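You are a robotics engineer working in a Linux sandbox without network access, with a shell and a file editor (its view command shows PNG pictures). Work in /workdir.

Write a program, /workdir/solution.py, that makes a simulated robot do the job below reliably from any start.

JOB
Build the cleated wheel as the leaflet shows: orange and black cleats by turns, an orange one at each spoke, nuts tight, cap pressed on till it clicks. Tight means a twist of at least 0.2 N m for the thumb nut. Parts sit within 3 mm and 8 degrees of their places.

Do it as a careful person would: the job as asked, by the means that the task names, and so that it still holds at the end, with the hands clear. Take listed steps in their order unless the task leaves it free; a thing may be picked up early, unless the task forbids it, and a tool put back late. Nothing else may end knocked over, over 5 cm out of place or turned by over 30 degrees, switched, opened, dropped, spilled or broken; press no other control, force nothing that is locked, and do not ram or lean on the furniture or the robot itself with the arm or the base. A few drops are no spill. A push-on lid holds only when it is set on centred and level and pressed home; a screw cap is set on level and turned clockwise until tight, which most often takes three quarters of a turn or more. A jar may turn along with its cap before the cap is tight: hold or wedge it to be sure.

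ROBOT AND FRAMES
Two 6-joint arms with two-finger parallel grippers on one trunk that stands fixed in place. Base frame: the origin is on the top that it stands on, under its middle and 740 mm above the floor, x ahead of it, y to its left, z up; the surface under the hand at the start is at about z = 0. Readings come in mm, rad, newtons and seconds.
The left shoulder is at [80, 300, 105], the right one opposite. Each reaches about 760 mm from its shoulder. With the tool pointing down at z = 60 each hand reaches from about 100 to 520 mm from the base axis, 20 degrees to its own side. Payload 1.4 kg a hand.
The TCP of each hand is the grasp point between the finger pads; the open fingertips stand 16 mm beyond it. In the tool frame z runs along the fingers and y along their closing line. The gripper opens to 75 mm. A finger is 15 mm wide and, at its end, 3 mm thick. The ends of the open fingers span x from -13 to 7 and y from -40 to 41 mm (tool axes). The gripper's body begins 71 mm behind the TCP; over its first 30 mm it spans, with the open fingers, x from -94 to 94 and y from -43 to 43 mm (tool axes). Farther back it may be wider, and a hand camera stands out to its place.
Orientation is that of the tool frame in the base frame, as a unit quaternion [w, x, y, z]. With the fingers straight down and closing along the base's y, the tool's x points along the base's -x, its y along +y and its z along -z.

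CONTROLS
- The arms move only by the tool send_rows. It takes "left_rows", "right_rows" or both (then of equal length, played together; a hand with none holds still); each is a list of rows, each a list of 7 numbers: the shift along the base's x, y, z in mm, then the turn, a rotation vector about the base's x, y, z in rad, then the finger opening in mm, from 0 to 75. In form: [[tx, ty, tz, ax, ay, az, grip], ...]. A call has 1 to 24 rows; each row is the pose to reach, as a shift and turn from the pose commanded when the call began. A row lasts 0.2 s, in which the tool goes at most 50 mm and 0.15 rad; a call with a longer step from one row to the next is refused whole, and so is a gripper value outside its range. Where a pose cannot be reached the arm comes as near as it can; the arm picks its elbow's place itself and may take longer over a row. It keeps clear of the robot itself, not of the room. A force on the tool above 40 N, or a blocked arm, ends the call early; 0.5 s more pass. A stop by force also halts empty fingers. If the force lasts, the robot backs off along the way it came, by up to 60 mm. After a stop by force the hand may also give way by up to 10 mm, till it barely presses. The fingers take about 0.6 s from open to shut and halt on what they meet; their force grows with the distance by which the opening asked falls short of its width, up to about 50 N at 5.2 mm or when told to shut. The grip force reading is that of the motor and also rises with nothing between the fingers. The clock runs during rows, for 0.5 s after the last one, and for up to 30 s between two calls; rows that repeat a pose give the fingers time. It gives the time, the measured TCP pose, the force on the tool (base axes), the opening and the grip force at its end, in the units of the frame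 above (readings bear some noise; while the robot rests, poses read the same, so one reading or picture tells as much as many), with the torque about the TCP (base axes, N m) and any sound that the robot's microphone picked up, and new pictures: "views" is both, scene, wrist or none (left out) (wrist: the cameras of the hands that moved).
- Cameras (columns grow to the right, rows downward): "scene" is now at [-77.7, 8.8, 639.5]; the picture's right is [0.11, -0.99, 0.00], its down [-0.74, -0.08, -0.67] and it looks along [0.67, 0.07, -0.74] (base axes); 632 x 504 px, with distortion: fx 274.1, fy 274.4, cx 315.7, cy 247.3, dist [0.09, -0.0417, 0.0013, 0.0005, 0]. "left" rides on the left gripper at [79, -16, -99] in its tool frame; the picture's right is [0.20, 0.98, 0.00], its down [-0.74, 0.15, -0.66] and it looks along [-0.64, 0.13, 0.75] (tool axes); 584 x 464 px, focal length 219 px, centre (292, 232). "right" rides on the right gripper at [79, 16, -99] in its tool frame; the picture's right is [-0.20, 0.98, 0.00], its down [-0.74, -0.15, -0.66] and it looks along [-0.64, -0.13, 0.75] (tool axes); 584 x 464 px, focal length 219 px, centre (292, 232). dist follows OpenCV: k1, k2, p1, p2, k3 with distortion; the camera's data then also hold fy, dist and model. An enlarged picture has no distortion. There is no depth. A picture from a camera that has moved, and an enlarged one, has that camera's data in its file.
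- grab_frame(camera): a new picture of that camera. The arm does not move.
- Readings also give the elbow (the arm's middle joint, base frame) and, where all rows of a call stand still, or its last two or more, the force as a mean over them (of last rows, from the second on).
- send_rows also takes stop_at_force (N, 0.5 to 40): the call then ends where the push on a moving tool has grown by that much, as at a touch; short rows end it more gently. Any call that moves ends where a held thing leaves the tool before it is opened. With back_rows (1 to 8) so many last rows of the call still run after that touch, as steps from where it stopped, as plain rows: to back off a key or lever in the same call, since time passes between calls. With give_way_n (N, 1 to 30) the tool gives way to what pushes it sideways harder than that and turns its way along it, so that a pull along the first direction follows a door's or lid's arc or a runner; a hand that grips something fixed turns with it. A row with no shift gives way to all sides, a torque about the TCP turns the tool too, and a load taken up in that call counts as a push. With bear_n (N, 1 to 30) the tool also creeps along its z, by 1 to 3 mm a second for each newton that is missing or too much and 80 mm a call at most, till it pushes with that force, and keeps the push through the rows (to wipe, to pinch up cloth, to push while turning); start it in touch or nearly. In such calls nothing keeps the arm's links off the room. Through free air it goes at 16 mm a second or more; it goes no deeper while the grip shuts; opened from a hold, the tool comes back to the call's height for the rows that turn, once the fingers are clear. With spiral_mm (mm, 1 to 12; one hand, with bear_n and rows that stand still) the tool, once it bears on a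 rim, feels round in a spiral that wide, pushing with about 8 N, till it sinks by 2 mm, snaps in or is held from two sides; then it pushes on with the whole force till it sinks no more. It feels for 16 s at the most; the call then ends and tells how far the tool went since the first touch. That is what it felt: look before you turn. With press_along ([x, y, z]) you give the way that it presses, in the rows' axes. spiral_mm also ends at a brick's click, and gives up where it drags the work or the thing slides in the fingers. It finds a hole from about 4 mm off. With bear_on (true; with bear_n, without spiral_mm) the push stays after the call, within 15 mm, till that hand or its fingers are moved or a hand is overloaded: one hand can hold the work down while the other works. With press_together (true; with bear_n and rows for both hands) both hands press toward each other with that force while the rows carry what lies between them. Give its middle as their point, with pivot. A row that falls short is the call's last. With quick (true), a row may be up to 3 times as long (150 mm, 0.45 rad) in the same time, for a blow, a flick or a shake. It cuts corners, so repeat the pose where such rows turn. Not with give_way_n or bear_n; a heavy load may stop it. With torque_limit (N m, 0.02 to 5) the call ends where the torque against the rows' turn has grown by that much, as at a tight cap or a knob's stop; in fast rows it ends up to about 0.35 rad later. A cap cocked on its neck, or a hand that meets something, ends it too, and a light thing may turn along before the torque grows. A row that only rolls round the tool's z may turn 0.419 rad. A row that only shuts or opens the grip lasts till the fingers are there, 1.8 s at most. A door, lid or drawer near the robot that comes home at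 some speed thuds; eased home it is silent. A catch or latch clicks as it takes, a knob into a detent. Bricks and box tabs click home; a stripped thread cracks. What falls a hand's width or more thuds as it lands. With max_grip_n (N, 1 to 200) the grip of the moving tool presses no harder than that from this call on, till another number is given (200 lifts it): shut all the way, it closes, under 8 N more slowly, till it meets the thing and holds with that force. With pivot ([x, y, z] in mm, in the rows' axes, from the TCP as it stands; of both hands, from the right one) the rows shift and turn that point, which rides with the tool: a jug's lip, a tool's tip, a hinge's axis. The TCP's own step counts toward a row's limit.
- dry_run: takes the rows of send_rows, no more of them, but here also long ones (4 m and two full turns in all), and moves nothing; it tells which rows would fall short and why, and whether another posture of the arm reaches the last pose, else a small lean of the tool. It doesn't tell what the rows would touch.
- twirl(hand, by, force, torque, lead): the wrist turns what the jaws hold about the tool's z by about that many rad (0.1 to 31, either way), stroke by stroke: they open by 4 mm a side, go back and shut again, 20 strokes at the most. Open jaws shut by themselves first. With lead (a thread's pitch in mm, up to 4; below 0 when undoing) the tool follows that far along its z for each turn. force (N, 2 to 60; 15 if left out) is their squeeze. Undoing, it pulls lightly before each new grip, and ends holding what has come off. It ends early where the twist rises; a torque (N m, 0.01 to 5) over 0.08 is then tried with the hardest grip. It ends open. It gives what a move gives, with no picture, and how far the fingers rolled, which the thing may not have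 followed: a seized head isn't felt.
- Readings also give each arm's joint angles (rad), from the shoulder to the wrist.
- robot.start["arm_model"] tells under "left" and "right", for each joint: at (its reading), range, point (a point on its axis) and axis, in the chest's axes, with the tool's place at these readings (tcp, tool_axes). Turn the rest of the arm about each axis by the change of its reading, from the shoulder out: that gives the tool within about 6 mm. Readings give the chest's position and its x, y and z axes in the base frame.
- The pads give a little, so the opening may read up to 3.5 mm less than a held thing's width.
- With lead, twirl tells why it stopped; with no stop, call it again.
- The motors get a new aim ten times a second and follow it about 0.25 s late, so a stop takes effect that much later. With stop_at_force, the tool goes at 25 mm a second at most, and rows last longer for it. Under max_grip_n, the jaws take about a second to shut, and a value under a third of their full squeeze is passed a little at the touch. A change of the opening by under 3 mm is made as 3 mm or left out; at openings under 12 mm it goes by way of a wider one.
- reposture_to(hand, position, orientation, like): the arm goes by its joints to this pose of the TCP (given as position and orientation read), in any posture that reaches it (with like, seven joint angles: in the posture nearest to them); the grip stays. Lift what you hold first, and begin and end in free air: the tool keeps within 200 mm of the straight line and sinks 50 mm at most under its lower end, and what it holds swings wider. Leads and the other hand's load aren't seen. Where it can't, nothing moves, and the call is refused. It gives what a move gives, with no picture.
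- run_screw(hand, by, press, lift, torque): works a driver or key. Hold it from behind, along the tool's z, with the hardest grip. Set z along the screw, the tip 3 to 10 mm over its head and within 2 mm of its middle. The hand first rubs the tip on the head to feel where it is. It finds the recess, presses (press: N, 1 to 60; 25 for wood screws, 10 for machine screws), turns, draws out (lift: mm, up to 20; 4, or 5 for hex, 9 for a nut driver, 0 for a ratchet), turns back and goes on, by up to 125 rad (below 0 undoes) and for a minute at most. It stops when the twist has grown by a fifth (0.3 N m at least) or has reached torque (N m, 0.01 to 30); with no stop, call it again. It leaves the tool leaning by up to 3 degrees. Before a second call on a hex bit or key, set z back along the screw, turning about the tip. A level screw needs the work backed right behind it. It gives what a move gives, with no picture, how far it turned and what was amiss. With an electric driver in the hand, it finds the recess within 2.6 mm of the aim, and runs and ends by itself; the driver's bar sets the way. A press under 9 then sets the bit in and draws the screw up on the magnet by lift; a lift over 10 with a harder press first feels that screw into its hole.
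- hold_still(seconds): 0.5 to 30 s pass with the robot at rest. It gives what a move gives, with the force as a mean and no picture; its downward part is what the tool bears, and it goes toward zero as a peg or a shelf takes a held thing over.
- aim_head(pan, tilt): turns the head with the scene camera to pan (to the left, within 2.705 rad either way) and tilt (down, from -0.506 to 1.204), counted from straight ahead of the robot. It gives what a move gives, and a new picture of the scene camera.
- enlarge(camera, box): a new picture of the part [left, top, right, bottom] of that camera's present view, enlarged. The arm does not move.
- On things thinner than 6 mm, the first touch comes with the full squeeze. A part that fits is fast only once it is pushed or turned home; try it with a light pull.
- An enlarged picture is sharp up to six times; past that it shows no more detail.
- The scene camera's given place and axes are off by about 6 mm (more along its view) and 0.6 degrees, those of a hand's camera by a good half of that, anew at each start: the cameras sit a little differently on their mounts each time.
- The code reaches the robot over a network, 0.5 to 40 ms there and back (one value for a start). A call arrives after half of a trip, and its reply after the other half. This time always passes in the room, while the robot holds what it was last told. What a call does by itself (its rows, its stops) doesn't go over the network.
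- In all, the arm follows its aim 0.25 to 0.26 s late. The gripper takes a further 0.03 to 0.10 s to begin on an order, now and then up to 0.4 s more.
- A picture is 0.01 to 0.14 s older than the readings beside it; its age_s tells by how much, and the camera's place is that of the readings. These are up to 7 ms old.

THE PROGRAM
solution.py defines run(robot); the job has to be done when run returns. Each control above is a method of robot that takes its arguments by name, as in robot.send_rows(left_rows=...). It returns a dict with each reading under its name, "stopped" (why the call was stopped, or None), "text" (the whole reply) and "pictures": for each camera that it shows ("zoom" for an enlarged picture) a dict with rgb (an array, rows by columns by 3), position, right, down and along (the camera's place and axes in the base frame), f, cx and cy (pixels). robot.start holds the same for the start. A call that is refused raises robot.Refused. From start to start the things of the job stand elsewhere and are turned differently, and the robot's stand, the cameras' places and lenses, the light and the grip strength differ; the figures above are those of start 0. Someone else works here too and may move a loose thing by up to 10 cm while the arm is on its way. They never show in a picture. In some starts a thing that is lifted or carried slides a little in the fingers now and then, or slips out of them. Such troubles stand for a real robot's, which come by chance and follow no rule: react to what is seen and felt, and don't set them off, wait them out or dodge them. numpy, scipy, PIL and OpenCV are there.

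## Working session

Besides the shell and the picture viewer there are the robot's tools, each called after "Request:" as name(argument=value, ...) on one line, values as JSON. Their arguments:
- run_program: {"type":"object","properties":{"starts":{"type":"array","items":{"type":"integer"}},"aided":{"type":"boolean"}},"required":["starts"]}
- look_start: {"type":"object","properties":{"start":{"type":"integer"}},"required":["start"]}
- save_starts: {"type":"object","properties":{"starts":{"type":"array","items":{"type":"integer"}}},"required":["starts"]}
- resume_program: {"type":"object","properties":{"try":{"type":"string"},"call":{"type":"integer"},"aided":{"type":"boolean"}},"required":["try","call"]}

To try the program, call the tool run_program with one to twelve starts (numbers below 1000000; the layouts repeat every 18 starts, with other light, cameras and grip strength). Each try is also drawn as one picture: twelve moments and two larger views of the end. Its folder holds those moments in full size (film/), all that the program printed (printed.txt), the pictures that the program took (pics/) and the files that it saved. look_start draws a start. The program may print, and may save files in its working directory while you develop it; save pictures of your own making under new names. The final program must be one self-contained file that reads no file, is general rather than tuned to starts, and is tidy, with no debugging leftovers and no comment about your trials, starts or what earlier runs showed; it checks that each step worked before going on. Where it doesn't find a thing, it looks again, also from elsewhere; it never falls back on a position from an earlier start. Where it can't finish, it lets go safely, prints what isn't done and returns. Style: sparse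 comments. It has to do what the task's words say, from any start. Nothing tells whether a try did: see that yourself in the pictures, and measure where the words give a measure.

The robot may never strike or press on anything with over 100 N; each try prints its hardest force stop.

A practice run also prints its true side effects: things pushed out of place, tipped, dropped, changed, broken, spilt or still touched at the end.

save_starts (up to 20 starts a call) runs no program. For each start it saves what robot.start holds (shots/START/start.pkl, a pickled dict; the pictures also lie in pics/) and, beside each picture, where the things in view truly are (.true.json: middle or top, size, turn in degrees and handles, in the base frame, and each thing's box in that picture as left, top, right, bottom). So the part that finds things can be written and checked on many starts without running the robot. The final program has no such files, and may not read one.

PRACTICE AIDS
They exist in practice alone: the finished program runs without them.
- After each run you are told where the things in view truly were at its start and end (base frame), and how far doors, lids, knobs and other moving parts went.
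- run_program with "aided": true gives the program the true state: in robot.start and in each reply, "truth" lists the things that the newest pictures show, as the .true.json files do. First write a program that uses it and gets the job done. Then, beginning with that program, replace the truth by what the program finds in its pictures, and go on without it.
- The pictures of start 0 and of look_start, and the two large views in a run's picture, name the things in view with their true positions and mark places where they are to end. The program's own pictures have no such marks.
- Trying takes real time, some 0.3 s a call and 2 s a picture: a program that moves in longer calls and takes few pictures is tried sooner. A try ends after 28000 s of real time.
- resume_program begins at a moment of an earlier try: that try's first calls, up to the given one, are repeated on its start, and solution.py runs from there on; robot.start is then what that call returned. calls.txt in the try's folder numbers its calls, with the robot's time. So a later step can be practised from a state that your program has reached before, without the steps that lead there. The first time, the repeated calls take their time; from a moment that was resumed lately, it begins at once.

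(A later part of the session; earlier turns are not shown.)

```bash
cd /workdir && ls -la . src tools runs && cat src/kin.py src/vis.py src/shapes.py
```

```text
.:
total 40
drwxr-xr-x  9 agent agent 4096 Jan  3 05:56 .
drwxr-xr-x 22 root  root  4096 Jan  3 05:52 ..
drwxr-xr-x  2 agent agent 4096 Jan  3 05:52 pics
drwxr-xr-x 12 agent agent 4096 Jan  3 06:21 runs
drwxr-xr-x 20 agent agent 4096 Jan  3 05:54 shots
-rw-r--r--  1 agent agent 1819 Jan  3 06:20 solution.py
drwxr-xr-x  3 agent agent 4096 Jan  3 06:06 src
drwxr-xr-x  3 agent agent 4096 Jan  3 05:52 start0
drwxr-xr-x  2 agent agent 4096 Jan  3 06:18 tmp
drwxr-xr-x  2 agent agent 4096 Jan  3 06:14 tools

runs:
total 48
drwxr-xr-x 12 agent agent 4096 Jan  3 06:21 .
drwxr-xr-x  9 agent agent 4096 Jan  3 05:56 ..
drwxr-xr-x  4 agent agent 4096 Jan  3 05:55 002_start0
drwxr-xr-x  4 agent agent 4096 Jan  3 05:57 003_start0
drwxr-xr-x  4 agent agent 4096 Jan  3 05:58 004_start0
drwxr-xr-x  4 agent agent 4096 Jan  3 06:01 005_start0
drwxr-xr-x  4 agent agent 4096 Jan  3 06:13 006_start0
drwxr-xr-x  4 agent agent 4096 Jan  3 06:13 006_start18
drwxr-xr-x  4 agent agent 4096 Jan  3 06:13 006_start36
drwxr-xr-x  4 agent agent 4096 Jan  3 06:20 007_start0
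drwxr-xr-x  4 agent agent 4096 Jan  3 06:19 007_start3
drwxr-xr-x  4 agent agent 4096 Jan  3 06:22 008_start0

src:
total 40
drwxr-xr-x 3 agent agent  4096 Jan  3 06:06 .
drwxr-xr-x 9 agent agent  4096 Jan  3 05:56 ..
drwxr-xr-x 2 agent agent  4096 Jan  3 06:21 __pycache__
-rw-r--r-- 1 agent agent  3052 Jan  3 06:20 dev.py
-rw-r--r-- 1 agent agent  1985 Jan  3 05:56 kin.py
-rw-r--r-- 1 agent agent  5781 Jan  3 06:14 shapes.py
-rw-r--r-- 1 agent agent 10731 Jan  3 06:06 vis.py

tools:
total 20
drwxr-xr-x 2 agent agent 4096 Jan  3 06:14 .
drwxr-xr-x 9 agent agent 4096 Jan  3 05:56 ..
-rw-r--r-- 1 agent agent 3063 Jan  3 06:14 dims.py
-rw-r--r-- 1 agent agent  685 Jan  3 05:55 mont.py
-rw-r--r-- 1 agent agent  971 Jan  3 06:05 rect.py
import numpy as np
from scipy.spatial.transform import Rotation

X, Y, Z = np.eye(3)
SIDE = {'left': 1.0, 'right': -1.0}
TCP_FROM_WRIST = np.array([44.0, 0.0, 166.3])
LOW = np.array([-2.583, -1.536, 0.035, -1.536, 0.035, -2.059])
HIGH = np.array([3.019, 2.059, 3.054, 1.536, 3.107, 2.059])

def rot(v):
    return Rotation.from_rotvec(v).as_matrix()
def rotvec(R):
    return Rotation.from_matrix(R).as_rotvec()
def pose(R=np.eye(3), p=(0, 0, 0)):
    T = np.eye(4); T[:3, :3] = R; T[:3, 3] = p
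    return T
def inv(T):
    return pose(T[:3, :3].T, -T[:3, :3].T @ T[:3, 3])
def chain(hand, q):
    s = -SIDE[hand]
    steps = [((60, -300 * s, 64), Z * s, q[0]), ((20, 0, 41), Y, q[1]), ((0, 0, 264), Y, q[2] - np.pi / 2),
             ((245, 0, 60), Y, q[3]), ((74, 0, 0), -Z * s, q[4] - np.pi / 2), ((0, 0, 0), X * s, q[5])]
    T = np.eye(4); F = []; A = []
    for p, a, ang in steps:
        T = T @ pose(rot(a * ang), p)
        F.append(T); A.append(T[:3, :3] @ a)
    F.append(T @ pose(rot(Y * np.pi / 2), (166.3, 0, -44)))
    return F, np.array(A)
def fk(hand, q):
    return chain(hand, q)[0][-1]
def ik(hand, T):
    s = -SIDE[hand]
    R = T[:3, :3]
    w = T[:3, 3] - R @ TCP_FROM_WRIST - (60, -300 * s, 105)
    az = np.arctan2(w[1], w[0])
    M = rot(-Z * az) @ R @ rot(-Y * np.pi / 2)
    pitch = np.arctan2(-M[2, 0], M[0, 0])
    yaw = np.arcsin(np.clip(M[1, 0], -1, 1))
    roll = np.arctan2(-M[1, 2], M[1, 1])
    r = np.hypot(w[0], w[1]) - 20 - 74 * np.cos(pitch)
    h = w[2] + 74 * np.sin(pitch)
    d = np.hypot(r, h); a = 264.0; b = np.hypot(245, 60)
    if d > a + b or d < abs(a - b):
        return None
    q2 = np.arctan2(r, h) - np.arccos((a * a + d * d - b * b) / (2 * a * d))
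    bend = np.pi - np.arccos((a * a + b * b - d * d) / (2 * a * b))
    q3 = bend + np.arctan2(60, 245)
    return np.array([az * s, q2, q3, pitch - q2 - q3 + np.pi / 2, np.pi / 2 - yaw * s, roll * s])
def down(yaw, tilt=0.0):
    return rot(Z * yaw) @ rot(Y * (np.pi - tilt))
import cv2
import numpy as np
from kin import *

CELL = 0.25


def apply(T, P):
    return np.asarray(P, float) @ T[:3, :3].T + T[:3, 3]


def twist(x):
    return pose(rot(x[3:]), x[:3])


def untwist(T):
    return np.r_[T[:3, 3], rotvec(T[:3, :3])]


def flat(x, y, z=0.0, yaw=0.0):
    return pose(rot(Z * yaw), (x, y, z))


def unit(v):
    return v / np.maximum(np.linalg.norm(v, axis=-1, keepdims=True), 1e-9)


def polar(r, angle):
    return np.array([r * np.cos(angle), r * np.sin(angle)])


class Shape:
    """A part as edge samples for fitting and as a height field for telling what hides what."""

    def __init__(self, reach, pitch):
        self.reach, self.pitch = reach, pitch
        axis = np.arange(-reach, reach + CELL, CELL, dtype='f4')
        self.x, self.y = np.meshgrid(axis, axis, indexing='ij')
        self.low, self.high = np.full_like(self.x, 1e3), np.full_like(self.x, -1e3)
        self.span = [1e3, -1e3]
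        self.edges = np.zeros((0, 7))
        self.tubes = []

    def fill(self, mask, low, high):
        mask = cv2.erode(mask.astype('u1'), np.ones((3, 3), 'u1'), borderValue=0) > 0
        self.low = np.where(mask, np.minimum(self.low, low + CELL), self.low)
        self.high = np.where(mask, np.maximum(self.high, high - CELL), self.high)
        self.span = [self.low.min(), self.high.max()]

    def within(self, r, at=(0, 0)):
        return np.hypot(self.x - at[0], self.y - at[1]) < r

    def inside(self, outline):
        corners = np.round((np.array(outline)[:, ::-1] + self.reach) / CELL).astype('i4')
        return cv2.fillPoly(np.zeros(self.x.shape, 'u1'), [corners], 1) > 0

    def add(self, P, D, bright):
        """bright is 1 or -1 where the picture is brighter left or right of the edge, seen from above."""
        self.edges = np.vstack([self.edges, np.c_[P, np.broadcast_to(D, P.shape), np.full(len(P), bright)]])

    def line(self, a, b, bright=0):
        a, b = np.array(a, float), np.array(b, float)
        length = np.linalg.norm(b - a)
        n = max(1, int(length / self.pitch + 0.37))
        trim = min(0.6 / length, 0.4)
        self.add(a + np.outer(trim + (1 - 2 * trim) * (np.arange(n) + 0.5) / n, b - a), unit(b - a), bright)

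    def outline(self, corners, z, bright=0):
        for a, b in zip(corners[:-1], corners[1:]):
            self.line((*a, z), (*b, z), bright)

    def ring(self, r, z, at=(0, 0), bright=0):
        a = np.linspace(0, 2 * np.pi, max(10, int(2 * np.pi * r / self.pitch)), endpoint=False)
        self.add(np.c_[polar(r, a).T + at, 0 * a + z], np.c_[-np.sin(a), np.cos(a), 0 * a], bright)

    def tube(self, r, low, high, at=(0, 0)):
        n = max(1, int((high - low) / self.pitch + 0.37))
        self.tubes += [(*at, low + (high - low) * (i + 0.5) / n, r) for i in range(n)]

    def samples(self, eye):
        if not self.tubes:
            return self.edges
        tubes = np.array(self.tubes)
        out = eye[:2] - tubes[:, :2]
        swing = np.arccos(np.minimum(tubes[:, 3] / np.linalg.norm(out, axis=1), 1))
        rest = np.tile([0, 0, 1, 0], (len(tubes), 1))
        sides = [np.c_[tubes[:, :2] + polar(tubes[:, 3], np.arctan2(out[:, 1], out[:, 0]) + s * swing).T, tubes[:, 2], rest]
                 for s in (1, -1)]
        return np.vstack([self.edges, *sides])

    def holds(self, P):
        i = np.clip(((P[..., :2] + self.reach) / CELL + 0.5).astype(int), 0, len(self.x) - 1)
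        return (P[..., 2] > self.low[i[..., 0], i[..., 1]]) & (P[..., 2] < self.high[i[..., 0], i[..., 1]])

    def hides(self, P, eye):
        ray = unit(eye - P) + 1e-9
        box = np.array([[-self.reach, -self.reach, self.span[0]], [self.reach, self.reach, self.span[1]]])
        cuts = (box[:, None] - P) / ray
        near = np.maximum(cuts.min(0).max(1), 0.6)
        far = np.minimum(cuts.max(0).min(1), np.linalg.norm(eye - P, axis=1))
        hidden = far > near
        t = near[hidden, None] + np.outer((far - near)[hidden], np.linspace(0, 1, 60) ** 1.4)
        hidden[hidden] = self.holds(P[hidden, None] + t[..., None] * ray[hidden, None]).any(1)
        return hidden


class View:
    """A picture without distortion and its pinhole."""

    def __init__(self, picture):
        self.rgb = np.asarray(picture['rgb'])
        self.f = float(picture['f'])
        self.centre = np.array([picture['cx'], picture['cy']]) - 0.5
        self.size = np.array(self.rgb.shape[1::-1])
        u, _, v = np.linalg.svd(np.array([picture['right'], picture['down'], picture['along']]).T)
        self.given = pose(u @ v, picture['position'])
        self.tone = np.sqrt(self.rgb.astype('f4') + 10) * 10
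        self.blurs, self.maps = {}, {}

    def pixel(self, P):
        return self.f * P[..., :2] / np.maximum(P[..., 2:], 1.0) + self.centre

    def shows(self, P, margin=4):
        uv = self.pixel(P)
        return (P[..., 2] > 1) & (uv > margin).all(-1) & (uv < self.size - 1 - margin).all(-1)

    def blurred(self, sigma):
        if sigma not in self.blurs:
            self.blurs[sigma] = cv2.GaussianBlur(self.tone, (0, 0), sigma)
        return self.blurs[sigma]

    def steps(self, uv, normal, bright, span):
        """The four best steps of colour on each sample's normal: offsets in pixels and strengths up to 1."""
        stride = int(2 ** np.clip(np.floor(np.log2(span / 10)), 0, 3))
        n = int(span / stride) + 3
        s = np.arange(-n, n + 1) * stride
        line = uv[:, None] + s[:, None] * normal[:, None]
        side = stride * normal[:, None, ::-1] * (1, -1)
        profile = sum(cv2.remap(self.blurred(0.7 * stride), (line + k * side).astype('f4'), None, cv2.INTER_LINEAR,
                                borderMode=cv2.BORDER_REPLICATE) for k in (-2, 0, 2)) / 3
        across = cv2.remap(self.blurred(0.7 * stride), (line + side).astype('f4'), None, cv2.INTER_LINEAR, borderMode=cv2.BORDER_REPLICATE) - cv2.remap(self.blurred(0.7 * stride), (line - side).astype('f4'), None, cv2.INTER_LINEAR, borderMode=cv2.BORDER_REPLICATE)
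        slope = profile[:, 2:] - profile[:, :-2]
        size = np.linalg.norm(slope, axis=2)
        a, b, c = size[:, :-2], size[:, 1:-1], size[:, 2:]
        good = (b > a) & (b >= c) & (bright[:, None] * slope[:, 1:-1].sum(2) >= 0)
        good &= np.linalg.norm(across[:, 2:-2], axis=2) < 0.5 * b + 1.5
        offset = s[2:-2] + stride * 0.5 * (a - c) / np.minimum(a - 2 * b + c, -1e-6)
        strength = good * b ** 3 / (b ** 3 + 7.0 ** 3) * (0.6 + 0.4 * np.tanh(b / 30))
        best = np.argsort(-strength, axis=1)[:, :4]
        return np.take_along_axis(offset * good, best, 1), np.take_along_axis(strength, best, 1)

    def edge_maps(self, spread):
        """Nearness to an edge, for each of eight directions of its normal."""
        if spread not in self.maps:
            tone = self.blurred(1.4)
            gx, gy = cv2.Sobel(tone, -1, 1, 0) / 4, cv2.Sobel(tone, -1, 0, 1) / 4
            xx, yy, xy = (gx * gx).sum(2), (gy * gy).sum(2), (gx * gy).sum(2)
            angle = np.arctan2(2 * xy, xx - yy)
            strength = (xx + yy) ** 1.5 / ((xx + yy) ** 1.5 + 5.0 ** 3)
            disc = cv2.getStructuringElement(cv2.MORPH_ELLIPSE, (spread | 1, spread | 1))
            maps = [strength * np.maximum(np.cos(angle - k * np.pi / 4), 0) ** 3 for k in range(8)]
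            maps = np.array([cv2.GaussianBlur(cv2.dilate(m.astype('f4'), disc), (0, 0), spread / 3) for m in maps])
            self.maps[spread] = maps - 0.5 * maps.mean(0)
        return self.maps[spread]


def normals(P, D):
    """Picture normals of edges given in camera axes, pointing to their left."""
    along = unit(D[..., :2] * P[..., 2:] - P[..., :2] * D[..., 2:])
    return along[..., ::-1] * (1, -1)


def visible(view, shape, T, others=()):
    """Edge samples of a shape at T that neither it nor the others, (shape, pose), hide; poses in camera axes."""
    edges = shape.samples(inv(T)[:3, 3])
    edges = edges[view.shows(apply(T, edges[:, :3]))]
    for other, at in [(shape, T), *others]:
        back = inv(at)
        edges = edges[~other.hides(apply(back @ T, edges[:, :3]), back[:3, 3])]
    return edges


def rate(view, edges, poses, spread):
    """How well the edges lie on the picture's edges at each of many poses."""
    edges = edges[::len(edges) // 250 + 1]
    maps = view.edge_maps(int(np.clip(spread, 3, 25)))
    scores = []
    for T in np.array_split(poses, len(poses) // 1000 + 1):
        turn = T[:, :3, :3].transpose(0, 2, 1)
        P = edges[:, :3] @ turn + T[:, None, :3, 3]
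        n = normals(P, edges[:, 3:6] @ turn)
        k = np.round(np.arctan2(n[..., 1], n[..., 0]) * 8 / np.pi).astype(int) % 8
        uv = np.clip(view.pixel(P) + 0.5, 0, view.size - 1).astype(int)
        scores.append((maps[k, uv[..., 1], uv[..., 0]] * view.shows(P)).mean(1))
    return np.concatenate(scores)


def fit(terms, place, x, prior, widths):
    """Move x till the edges of each term (view, edges), posed by place(x), lie on the picture's edges.

    prior is the information matrix of x about zero; widths are the search widths in mm, coarse to fine.
    Gives x, the pictures' information on x, and each term's support per sample.
    """
    x = np.array(x, float)
    for width in widths:
        found = []
        for (view, edges), T in zip(terms, place(x)):
            P = apply(T, edges[:, :3])
            uv, n = view.pixel(P), normals(P, edges[:, 3:6] @ T[:3, :3].T)
            sigma = max(width * view.f / np.median(P[:, 2]), 0.8)
            found.append((uv, n, sigma, *view.steps(uv, n, edges[:, 6], 2.5 * sigma)))
        base = place(x)
        moved = [place(x + step) for step in 1e-5 * np.eye(len(x))]
        slopes = [np.array([(m[k] - base[k])[:3] for m in moved]) / 1e-5 for k in range(len(terms))]
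        for _ in range(3):
            info, pull, support = np.zeros_like(prior), -prior @ x, []
            for (view, edges), T, slope, (uv, n, sigma, offset, strength) in zip(terms, place(x), slopes, found):
                P = apply(T, edges[:, :3])
                gap = offset - ((view.pixel(P) - uv) * n).sum(1)[:, None]
                w = strength * np.exp(-0.5 * (gap / sigma) ** 2)
                support.append(w.max(1))
                w = w * w / np.maximum(w.max(1, keepdims=True), 1e-9)
                w /= (w.sum(1, keepdims=True) + 0.25) * sigma ** 2 * (1 + len(edges) / 60)
                g = view.f / P[:, 2:] * np.c_[n, -(n * P[:, :2]).sum(1) / P[:, 2]]
                J = (g[:, :, None] * np.c_[edges[:, :3], np.ones(len(P))][:, None]).reshape(-1, 12) @ slope.reshape(-1, 12).T
                info += J.T @ (w.sum(1)[:, None] * J)
                pull += J.T @ (w * gap).sum(1)
            x += np.linalg.solve(info + prior, pull)
    return x, info, support
from vis import *
THIRDS = np.radians([30, 150, 270])
def turned(points, angle):
    return np.array(points) @ rot(Z * angle)[:2, :2].T
def box(x, y):
    return [(-x, -y), (x, -y), (x, y), (-x, y), (-x, -y)]
DR=dict(ro=74.93,lip=71.,back=65.2,neck=3.4,head=6.4,ri=62.3,ho=25.7,hi=19.6,hz=46.,br=48.,bo=7.2,bi=3.6,bz=28.,top=46.)
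def drum(d=DR):
    s = Shape(76, 3.5); top=d['top']
    gap=np.arcsin(d['neck']/d['ro'])
    half=[(d['back'],d['head']),(d['lip'],d['head']),(d['lip'],d['neck'])]
    arc=polar(d['ro'],np.linspace(gap,np.pi/6-gap,5)).T
    seg=np.vstack([half,arc,turned(np.array(half[::-1])*(1,-1),np.pi/6)])
    solid=s.within(d['back']+.3)&~s.within(d['ri'])|s.within(d['ho'])&~s.within(d['hi'])
    for k in range(12):
        o=turned(seg,k*np.pi/6); s.outline(o,top,1); solid|=s.inside(o)
        s.outline(turned([(d['back'],-4),(d['back'],4)],k*np.pi/6),top,1)
        s.outline(o[3:8],0)
        for c in (o[3],o[7]): s.line((*c,3),(*c,top-3))
    s.fill(solid,0,top)
    s.ring(d['ri'],top,bright=-1); s.ring(d['ho'],d['hz'],bright=1); s.ring(d['hi'],d['hz'],bright=-1)
    for a in THIRDS:
        at=polar(d['br'],a)
        s.ring(d['bi'],d['bz'],at,-1); s.ring(d['bo'],d['bz'],at,1)
        s.fill((s.within(d['bo'],at)|s.inside(turned(np.add(box(19,3),(44,0)),a)))&~s.within(d['bi'],at),0,d['bz'])
    return s
CL=dict(head=6.,t=4.,neck=2.8,n=10.2,w=6.9,tip=3.5,L=25.,L2=19.,h=45.)
def cleat(d=CL,low=False):
    s=Shape(26,1.5); L=d['L2'] if low else d['L']
    half=np.array([(0,-d['head']),(d['t'],-d['head']),(d['t'],-d['neck']),(d['n'],-d['neck']),(d['n'],-d['w']),(L,-d['tip'])])
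    o=np.vstack([half,half[::-1]*(1,-1),half[:1]])
    s.outline(o,d['h']); s.outline(o,0); s.fill(s.inside(o),0,d['h'])
    s.pitch=2.5
    for k in (0,1,4,5,6,7,10,11): s.line((*o[k],1),(*o[k],d['h']-1))
    return s
PL=dict(ro=76.,t=4.,wr=14.,wd=46.,hr=3.6,hd=48.,co=20.,cz=15.,ci=15.,iz=15.)
def plate(d=PL):
    s=Shape(77,3)
    solid=s.within(d['ro'])&~s.within(d['ci'])
    s.ring(d['ro'],d['t']); s.ring(d['ro'],0.3); s.ring(d['co'],d['cz']); s.ring(d['ci'],d['iz']);s.ring(d['ci'],.3)
    for a in THIRDS:
        for r,at in ((d['wr'],polar(-d['wd'],a)),(d['hr'],polar(d['hd'],a))):
            s.ring(r,d['t'],at); s.ring(r,0.3,at); solid&=~s.within(r,at)
    s.fill(solid,0,d['t']); s.fill(solid&s.within(d['co']),0,d['cz'])
    return s
ST=dict(b=70.,bz=8.,dr=75.6,dz=34.,hr=19.,hz=77.4,hc=17.,cz=79.4,sr=5.,sz=119.4,tr=3.,tz=100.4,td=48.,tt=1.85,st=4.,bo=59.,br=5.5,bh=12.,uz=30.,ur=75.8)
def stand(d=ST):
    s=Shape(76,3)
    s.outline(box(d['b'],d['b']),d['bz']); s.outline(box(d['b'],d['b']),1); s.fill(s.inside(box(d['b'],d['b'])),0,d['bz'])
    s.ring(d['dr'],d['dz'],bright=1); s.fill(s.within(d['dr']),d['dz']-4,d['dz'])
    s.ring(d['ur'],d['uz'])
    for c in box(d['bo'],d['bo'])[:4]: s.outline(polar(d['br'],np.radians(np.arange(30,391,60))).T+c,d['bh'],1)
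    s.ring(d['hr'],d['dz']); s.ring(d['hr'],d['hz']); s.ring(d['hc'],d['cz']); s.tube(d['hr'],d['dz'],d['hz']); s.fill(s.within(d['hr']),0,d['hz']); s.fill(s.within(d['hc']),0,d['cz'])
    s.ring(d['sr'],d['cz']); s.ring(d['st'],d['sz']); s.tube(d['sr'],d['cz'],d['sz']-2); s.fill(s.within(d['sr']),0,d['sz']-1)
    for a in THIRDS:
        at=polar(d['td'],a)
        s.ring(d['tr'],d['dz'],at); s.ring(d['tt'],d['tz'],at); s.tube(d['tr'],d['dz'],d['tz']-2,at); s.fill(s.within(d['tr'],at),0,d['tz']-1)
    return s

NU=dict(r=12.6,top=25.,tr=12.,hr=3.6,kz=13.,br=8.)
def nut(d=NU):
    s=Shape(14,1.5)
    s.ring(d['tr'],d['top']); s.ring(d['hr'],d['top']); s.ring(d['r'],d['kz']); s.tube(d['r'],d['kz'],d['top']-1); s.ring(d['br'],1); s.tube(d['br'],1,d['kz'])
    s.fill(s.within(d['r']),d['kz'],d['top']-.5); s.fill(s.within(d['br']),1,d['kz']+1)
    return s
BE=dict(r=18.,top=22.,tr=17.,o=14.,i=8.,hr=5.3,kz=12.,br=14.)
def bearing(d=BE):
    s=Shape(19,2)
    s.ring(d['r'],d['top']-1); s.ring(d['o'],d['top'],bright=-1); s.ring(d['i'],d['top'],bright=1); s.ring(d['hr'],d['top']-1,bright=-1)
    s.ring(d['r'],d['kz']); s.tube(d['r'],d['kz'],d['top']-1); s.ring(d['br'],1); s.tube(d['br'],1,d['kz'])
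    s.fill(s.within(d['r'])&~s.within(6),d['kz'],d['top']-.8); s.fill(s.within(d['br']),1,d['kz']+1)
    return s
CA=dict(r=13.,top=16.,tr=10.5,sz=13.5)
def cap(d=CA):
    s=Shape(16,1.5)
    s.ring(d['tr'],d['top']); s.ring(d['r'],d['sz']); s.ring(d['r'],1); s.tube(d['r'],1,d['sz'])
    s.fill(s.within(d['r']),1,d['sz']); s.fill(s.within(d['tr']),1,d['top'])
    return s
RA=dict(px=50.,py=50.,ox=16.5,oy=10.5,ix=14.,iy=8.,z=12.,cx=0.,bx=100.,by=75.)
def rack(d=RA):
    s=Shape(103,4)
    s.outline(box(d['bx'],d['by']),4)
    for i in range(4):
        for j in range(3):
            c=((i-1.5)*d['px']+d['cx'],(j-1)*d['py'])
            o,n=np.add(box(d['ox'],d['oy']),c),np.add(box(d['ix'],d['iy']),c)
            s.outline(o,d['z'],1); s.outline(n,d['z'],-1); s.outline(o,4); s.fill(s.inside(o)&~s.inside(n),4,d['z'])
    return s

FI=dict(x0=6.,z0=15.,y0=3.,x1=6.,y1=7.7,z1=-12.5,x2=6.5,y2=22.,z2=-50.,i0=0.,sl=0.,bx0=-6.,bx2=-19.,bz2=0.,bx3=-31.,bz3=-18.,bx4=-42.,bz4=-32.,bx5=-55.,bz5=-42.)
def fingers(d,g):
    s=Shape(80,1.5)
    for sg in (1,-1):
        f=lambda x,y,z:(x,sg*(g/2+y),z)
        p=lambda x,z:f(x,d['i0']+d['sl']*(15-z)/60,z)
        outer=[p(d['x0'],d['z0']),f(d['x0'],d['y0'],d['z0']),f(d['x1'],d['y1'],d['z1']),f(d['x2'],d['y2'],d['z2'])]
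        inner=[outer[0],p(d['bx0'],d['z0'])]+[p(d[f'bx{k}'],d[f'bz{k}']) for k in (2,3,4,5)]
        if sg==1 and g<34: inner=[outer[0],p(d['x1'],d['z1']),p(d['x2'],d['z2'])]
        for k,(a,b) in enumerate([*zip(outer,outer[1:]),*zip(inner,inner[1:])]):
            n=4 if k==0 else 14
            a,b=np.array(a),np.array(b); s.add(a+np.outer(np.linspace(.15,.85,n),b-a),unit(b-a),0)
    return s
```

```bash
cd /workdir && cat src/dev.py tools/dims.py tools/rect.py tools/mont.py; cat solution.py
```

```text
import pickle,time
from kin import *
class Dev:
    def __init__(s,robot):
        s.r=robot; s.last=robot.start; s.log=[]; s.cmd={}; s.grip={'left':75,'right':75}; s.n=0
        for h in SIDE: s.cmd[h]=s.read(h)
    def read(s,h):
        q=s.last[h+'_orientation']
        return pose(Rotation.from_quat(list(q[1:])+[q[0]]).as_matrix(),s.last[h+'_position'])
    def q(s,h): return np.delete(s.last[h+'_joint angles'],2)
    def call(s,name,**k):
        t=time.time()
        r=getattr(s.r,name)(**k); s.n+=1
        if 'left_position' in r or 'right_position' in r: s.last={**s.last,**r}
        x=[l for l in r['text'].split('\n') if not l.startswith(('left_','right_','time_s','chest','head pan')) and 'joints allow' not in l and 'of its own' not in l]
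        if x: print(s.n,x)
        s.log.append((s.n,name,k,{a:b for a,b in r.items() if a!='pictures'},{a:b for a,b in s.last.items() if a!='pictures'},{h:T.copy() for h,T in s.cmd.items()},time.time()-t))
        return r
    def rows(s,h,Ts,grip=None,**k):
        if grip is not None: s.grip[h]=grip
        for i in range(0,len(Ts),24):
            C=s.cmd[h]
            rows=[[*map(float,T[:3,3]-C[:3,3]),*map(float,rotvec(T[:3,:3]@C[:3,:3].T)),float(s.grip[h])] for T in Ts[i:i+24]]
            s.cmd[h]=Ts[i:i+24][-1]
            r=s.call('send_rows',**{h+'_rows':rows},**k)
            if r['stopped']: print('STOP',r['text']); break
        return r
    def go(s,h,T,grip=None,step=35,hold=1,**k):
        C=s.cmd[h]; v=rotvec(T[:3,:3]@C[:3,:3].T); d=T[:3,3]-C[:3,3]
        n=int(max(np.linalg.norm(v)/0.12,np.linalg.norm(d)/step))+1
        return s.rows(h,[pose(rot(v*i/n)@C[:3,:3],C[:3,3]+d*i/n) for i in range(1,n+1)]+[T]*hold,grip,**k)
    def save(s): pickle.dump(s.log,open('log.pkl','wb'))
    def cam(s,h):
        sg=-SIDE[h]
        R=np.array([[-.2*sg,.98,0],[-.74,-.15*sg,-.66],[-.64,-.13*sg,.75]]).T
        u,_,v=np.linalg.svd(R)
        return pose(u@v,(79,16*sg,-99))
    def zoom(s,h,P,size):
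        C=s.read(h)@s.cam(h); p=(inv(C)@np.r_[P,1])[:3]
        u=292+219.1*p[0]/p[2]; v=232+219.1*p[1]/p[2]; w=np.clip(219.1*size/p[2]/2,39,231)
        u=np.clip(u,w*1.258,584-w*1.258); v=np.clip(v,w,464-w)
        return s.call('enlarge',camera=h,box=[int(u-w*1.258),int(v-w),int(u+w*1.258),int(v+w)])
    def camat(s,h,c,yaw,tilt):
        R=down(yaw,tilt); T=pose(R,np.array(c)-R@s.cam(h)[:3,3])
        q=ik(h,T); assert q is not None and (q>LOW).all() and (q<HIGH).all(),(T,q)
        return T
    def szoom(s,P,size):
        import cv2
        c=s.r.start['pictures']['scene'] if not hasattr(s,'sc') else s.sc
        p=np.array([c['right'],c['down'],c['along']])@(np.array(P,float)-c['position'])
        u,v=cv2.projectPoints(p[None],np.zeros(3),np.zeros(3),np.array([[c['f'],0,c['cx']],[0,c['fy'],c['cy']],[0,0,1]]),np.array(c['dist']))[0].ravel()
        w=np.clip(c['f']*size/p[2]/2,42,251)
        u=np.clip(u,w*1.254,632-w*1.254); v=np.clip(v,w,504-w)
        return s.call('enlarge',camera='scene',box=[int(u-w*1.254),int(v-w),int(u+w*1.254),int(v+w)])
import sys; sys.path.insert(0,'/workdir/tools')
from rect import *
from shapes import *
import itertools
np.set_printoptions(precision=2,suppress=True,linewidth=170)
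def draw(view,edges,T,sup=None,im=None,k=1):
    im=cv2.resize(view.rgb,None,fx=k,fy=k,interpolation=cv2.INTER_CUBIC) if im is None else im
    uv=(view.pixel(apply(T,edges[:,:3]))+.5)*k-.5
    for i,p in enumerate(uv):
        c=(0,255,0) if sup is None or sup[i]>.3 else (255,0,0)
        cv2.circle(im,tuple(int(v) for v in np.round(p*16)),16,c,-1,cv2.LINE_AA,4)
    return im
def grid(ims,cols,out):
    h=max(i.shape[0] for i in ims);w=max(i.shape[1] for i in ims)
    M=np.zeros((h*((len(ims)+cols-1)//cols),w*cols,3),'u1')
    for k,i in enumerate(ims): M[k//cols*h:k//cols*h+i.shape[0],k%cols*w:k%cols*w+i.shape[1]]=i
    Image.fromarray(M).save(out)
def locate(v,s,T,r=15,st=1.5,yaws=(-.06,-.03,0,.03,.06),widths=(2,1,.5,.3)):
    e=visible(v,s,T); g=np.arange(-r,r+.1,st)
    C=np.array([pose(p=(a,b,0))@T@flat(0,0,0,y) for y in yaws for a in g for b in g])
    T=C[rate(v,e,C,2*st*v.f/T[2,3]).argmax()]; e=visible(v,s,T)
    x,_,sup=fit([(v,e)],lambda x:[T@twist(x)],np.zeros(6),np.diag([.01]*3+[400]*3),widths)
    return T@twist(x)
def dims(make,d,free,views,Ts,widths=(1,.6,.4,.25,.2,.2),rotprior=400,group=None,posprior=.01):
    group=group or list(range(len(views)))
    d=dict(d); Ts=list(Ts); nv=len(views); T0=list(Ts)
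    for width in widths:
        H=np.zeros((6*nv+len(free),)*2); b=np.zeros(len(H))
        mk=make if isinstance(make,list) else [make]*nv
        cache={m:(m(d),[m({**d,k:d[k]+1e-5}) for k in free]) for m in set(mk)}
        ims=[]
        for i,(v,T) in enumerate(zip(views,Ts)):
            s,sd=cache[mk[i]]
            eye=inv(T)[:3,3]; e=s.samples(eye); ok=v.shows(apply(T,e[:,:3]))&~s.hides(e[:,:3],eye)
            dP=[(q.samples(eye)[ok,:3]-e[ok,:3])/1e-5 for q in sd]; e=e[ok]
            dP=[np.tile(a,(len(e),1)) for a in np.eye(3)]+[np.cross(a,e[:,:3]) for a in np.eye(3)]+dP
            P=apply(T,e[:,:3]); uv=v.pixel(P); n=normals(P,e[:,3:6]@T[:3,:3].T); sg=max(width*v.f/np.median(P[:,2]),.8)
            off,stg=v.steps(uv,n,e[:,6],2.5*sg); w=stg*np.exp(-.5*(off/sg)**2); sup=w.max(1); w=w*w/np.maximum(w.max(1,keepdims=True),1e-9); w/=(w.sum(1,keepdims=True)+.25)*sg**2
            g=v.f/P[:,2:]*np.c_[n,-(n*P[:,:2]).sum(1)/P[:,2]]@T[:3,:3]
            J=np.array([(g*a).sum(1) for a in dP]).T; idx=np.r_[6*group[i]:6*group[i]+6,6*nv:len(H)]
            H[np.ix_(idx,idx)]+=J.T@(w.sum(1)[:,None]*J); b[idx]+=J.T@(w*off).sum(1)
            pr=np.array([posprior]*3+[rotprior]*3); H[idx[:6],idx[:6]]+=pr; b[idx[:6]]+=pr*untwist(inv(T)@T0[i])
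            ims.append(draw(v,e,T,sup))
        H[6*nv:,6*nv:]+=np.eye(len(free))*.3
        x=np.linalg.solve(H+1e-6*np.eye(len(H)),b)*1.3
        Ts=[T@twist(x[6*i:6*i+6]) for i,T in zip(group,Ts)]
        for k,a in zip(free,x[6*nv:]): d[k]+=a
    sd=np.sqrt(np.diag(np.linalg.inv(H+1e-6*np.eye(len(H)))))[6*nv:]
    print({k:f'{d[k]:.2f}±{a:.2f}' for k,a in zip(free,sd)})
    return d,Ts,ims
import sys,json,cv2,numpy as np
sys.path.insert(0,'/workdir/src')
from PIL import Image
from kin import *
def load(f):
    c=json.load(open(f+'.json')); c['rgb']=np.array(Image.open(f+'.png').convert('RGB')); return c
def camT(c):
    u,_,v=np.linalg.svd(np.array([c['right'],c['down'],c['along']]).T); return pose(u@v,c['position'])
def rect(c,M,half,n=600,T=None,grid=None):
    T=camT(c) if T is None else T
    g=(np.arange(n)+.5)/n*2*half-half
    x,y=np.meshgrid(g,-g); P=np.stack([x,y,0*x,1+0*x],-1)@(inv(T)@M).T
    im=cv2.remap(c['rgb'],(c['f']*P[...,0]/P[...,2]+c['cx']-.5).astype('f4'),(c['f']*P[...,1]/P[...,2]+c['cy']-.5).astype('f4'),cv2.INTER_CUBIC)
    if grid:
        o=im.copy()
        for k in range(-int(half/grid),int(half/grid)+1):
            p=int(round(k*grid/half*n/2+n/2-.5)); col=(255,0,0) if k%5==0 else (0,0,255)
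            cv2.line(o,(p,0),(p,n),col); cv2.line(o,(0,p),(n,p),col)
        im=cv2.addWeighted(im,.75,o,.25,0)
    return im
import sys
from PIL import Image, ImageDraw
def mont(files,out,cols=2,scale=1.0):
    ims=[Image.open(f).convert('RGB') for f in files]
    ims=[i.resize((int(i.width*scale),int(i.height*scale)),Image.LANCZOS) for i in ims]
    w=max(i.width for i in ims);h=max(i.height for i in ims)
    rows=(len(ims)+cols-1)//cols
    M=Image.new('RGB',(w*cols,h*rows))
    d=ImageDraw.Draw(M)
    for k,i in enumerate(ims):
        M.paste(i,((k%cols)*w,(k//cols)*h))
        d.text(((k%cols)*w+3,(k//cols)*h+3),'/'.join(files[k].split('/')[-3:]).replace('pics/',''),fill=(255,0,255))
    M.save(out)
if __name__=='__main__':
    mont(sys.argv[4:],sys.argv[1],int(sys.argv[2]),float(sys.argv[3]))
import sys,os; sys.path.insert(0,'/workdir/src')
def run(robot):
    from dev import Dev,np,pose,down,ik,fk,rot,rotvec,time,X,Y,Z,LOW,HIGH,pickle
    D=Dev(robot); h='left'
    D.cmd[h]=fk(h,np.delete(robot.start['arm_model'][h]['at'],2))
    T=pose(down(-.3,0.2),(310,235,110)); D.go(h,T)
    q=ik(h,T); out={}
    def rec(tag,z=True):
        if z: D.zoom(h,(252,250,30),170)
        out.setdefault(tag,[]).append((ik(h,D.cmd[h]),D.q(h),D.read(h),np.r_[D.last[h+'_contact_force'],D.last[h+'_moment']]))
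    sg=np.array([1,1,-1,1,1,1])
    for k in range(0,40,2):
        D.rows(h,[fk(h,q+sg*k/1000)]); rec('ramp')
    q=q+sg*.038
    for k in range(20):
        D.rows(h,[fk(h,q+np.array([1,1,-1,-.3,-1,-1])*(15+k*.7)/1000)]); rec('ramp2')
    rng=np.random.default_rng(0)
    for name,prof in (('w30',[30,15,5,0]),('dith',[25,-22,19,-16,14,-12,10,-8,6,-4,2,0])):
        for i in range(12):
            q1=q+rng.normal(size=6)*.002
            D.rows(h,[fk(h,q1-np.array([1,1,1,1,-1,1])*k/1000) for k in prof]); rec(name)
    D.go(h,pose(down(-.3,0.0),(330,300,120)),grip=0)
    D.go(h,pose(down(0,0.0),(390,320,100)),grip=0)
    for z in (30,20,15,10,5,0,-5,-10,-20):
        D.go(h,pose(down(0,0.0),(390,320,z)),hold=3); rec('press',0)
    for d,y in (((10,0),0),((0,10),0),((-10,0),0),((0,-10),0),((0,0),.1),((0,0),-.1)):
        D.go(h,pose(down(y,0.0),(390+d[0],320+d[1],-20)),hold=3); rec('press',0)
    D.go(h,pose(down(0,0.0),(390,320,40)));rec('press',0)
    r=D.go(h,pose(down(0,0.0),(390,320,-20)),step=5,stop_at_force=5); rec('press',0)
    D.go(h,pose(down(0,0.0),(390,320,20)));rec('press',0)
    h='right'
    D.go(h,pose(down(1.0,0.0),(180,-200,120)),grip=0)
    D.call('dry_run',right_rows=[[0,0,-100,0,0,0,0]])
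    D.go(h,pose(down(1.0,0.0),(180,-200,30)))
    pickle.dump(out,open('fr.pkl','wb'))
```

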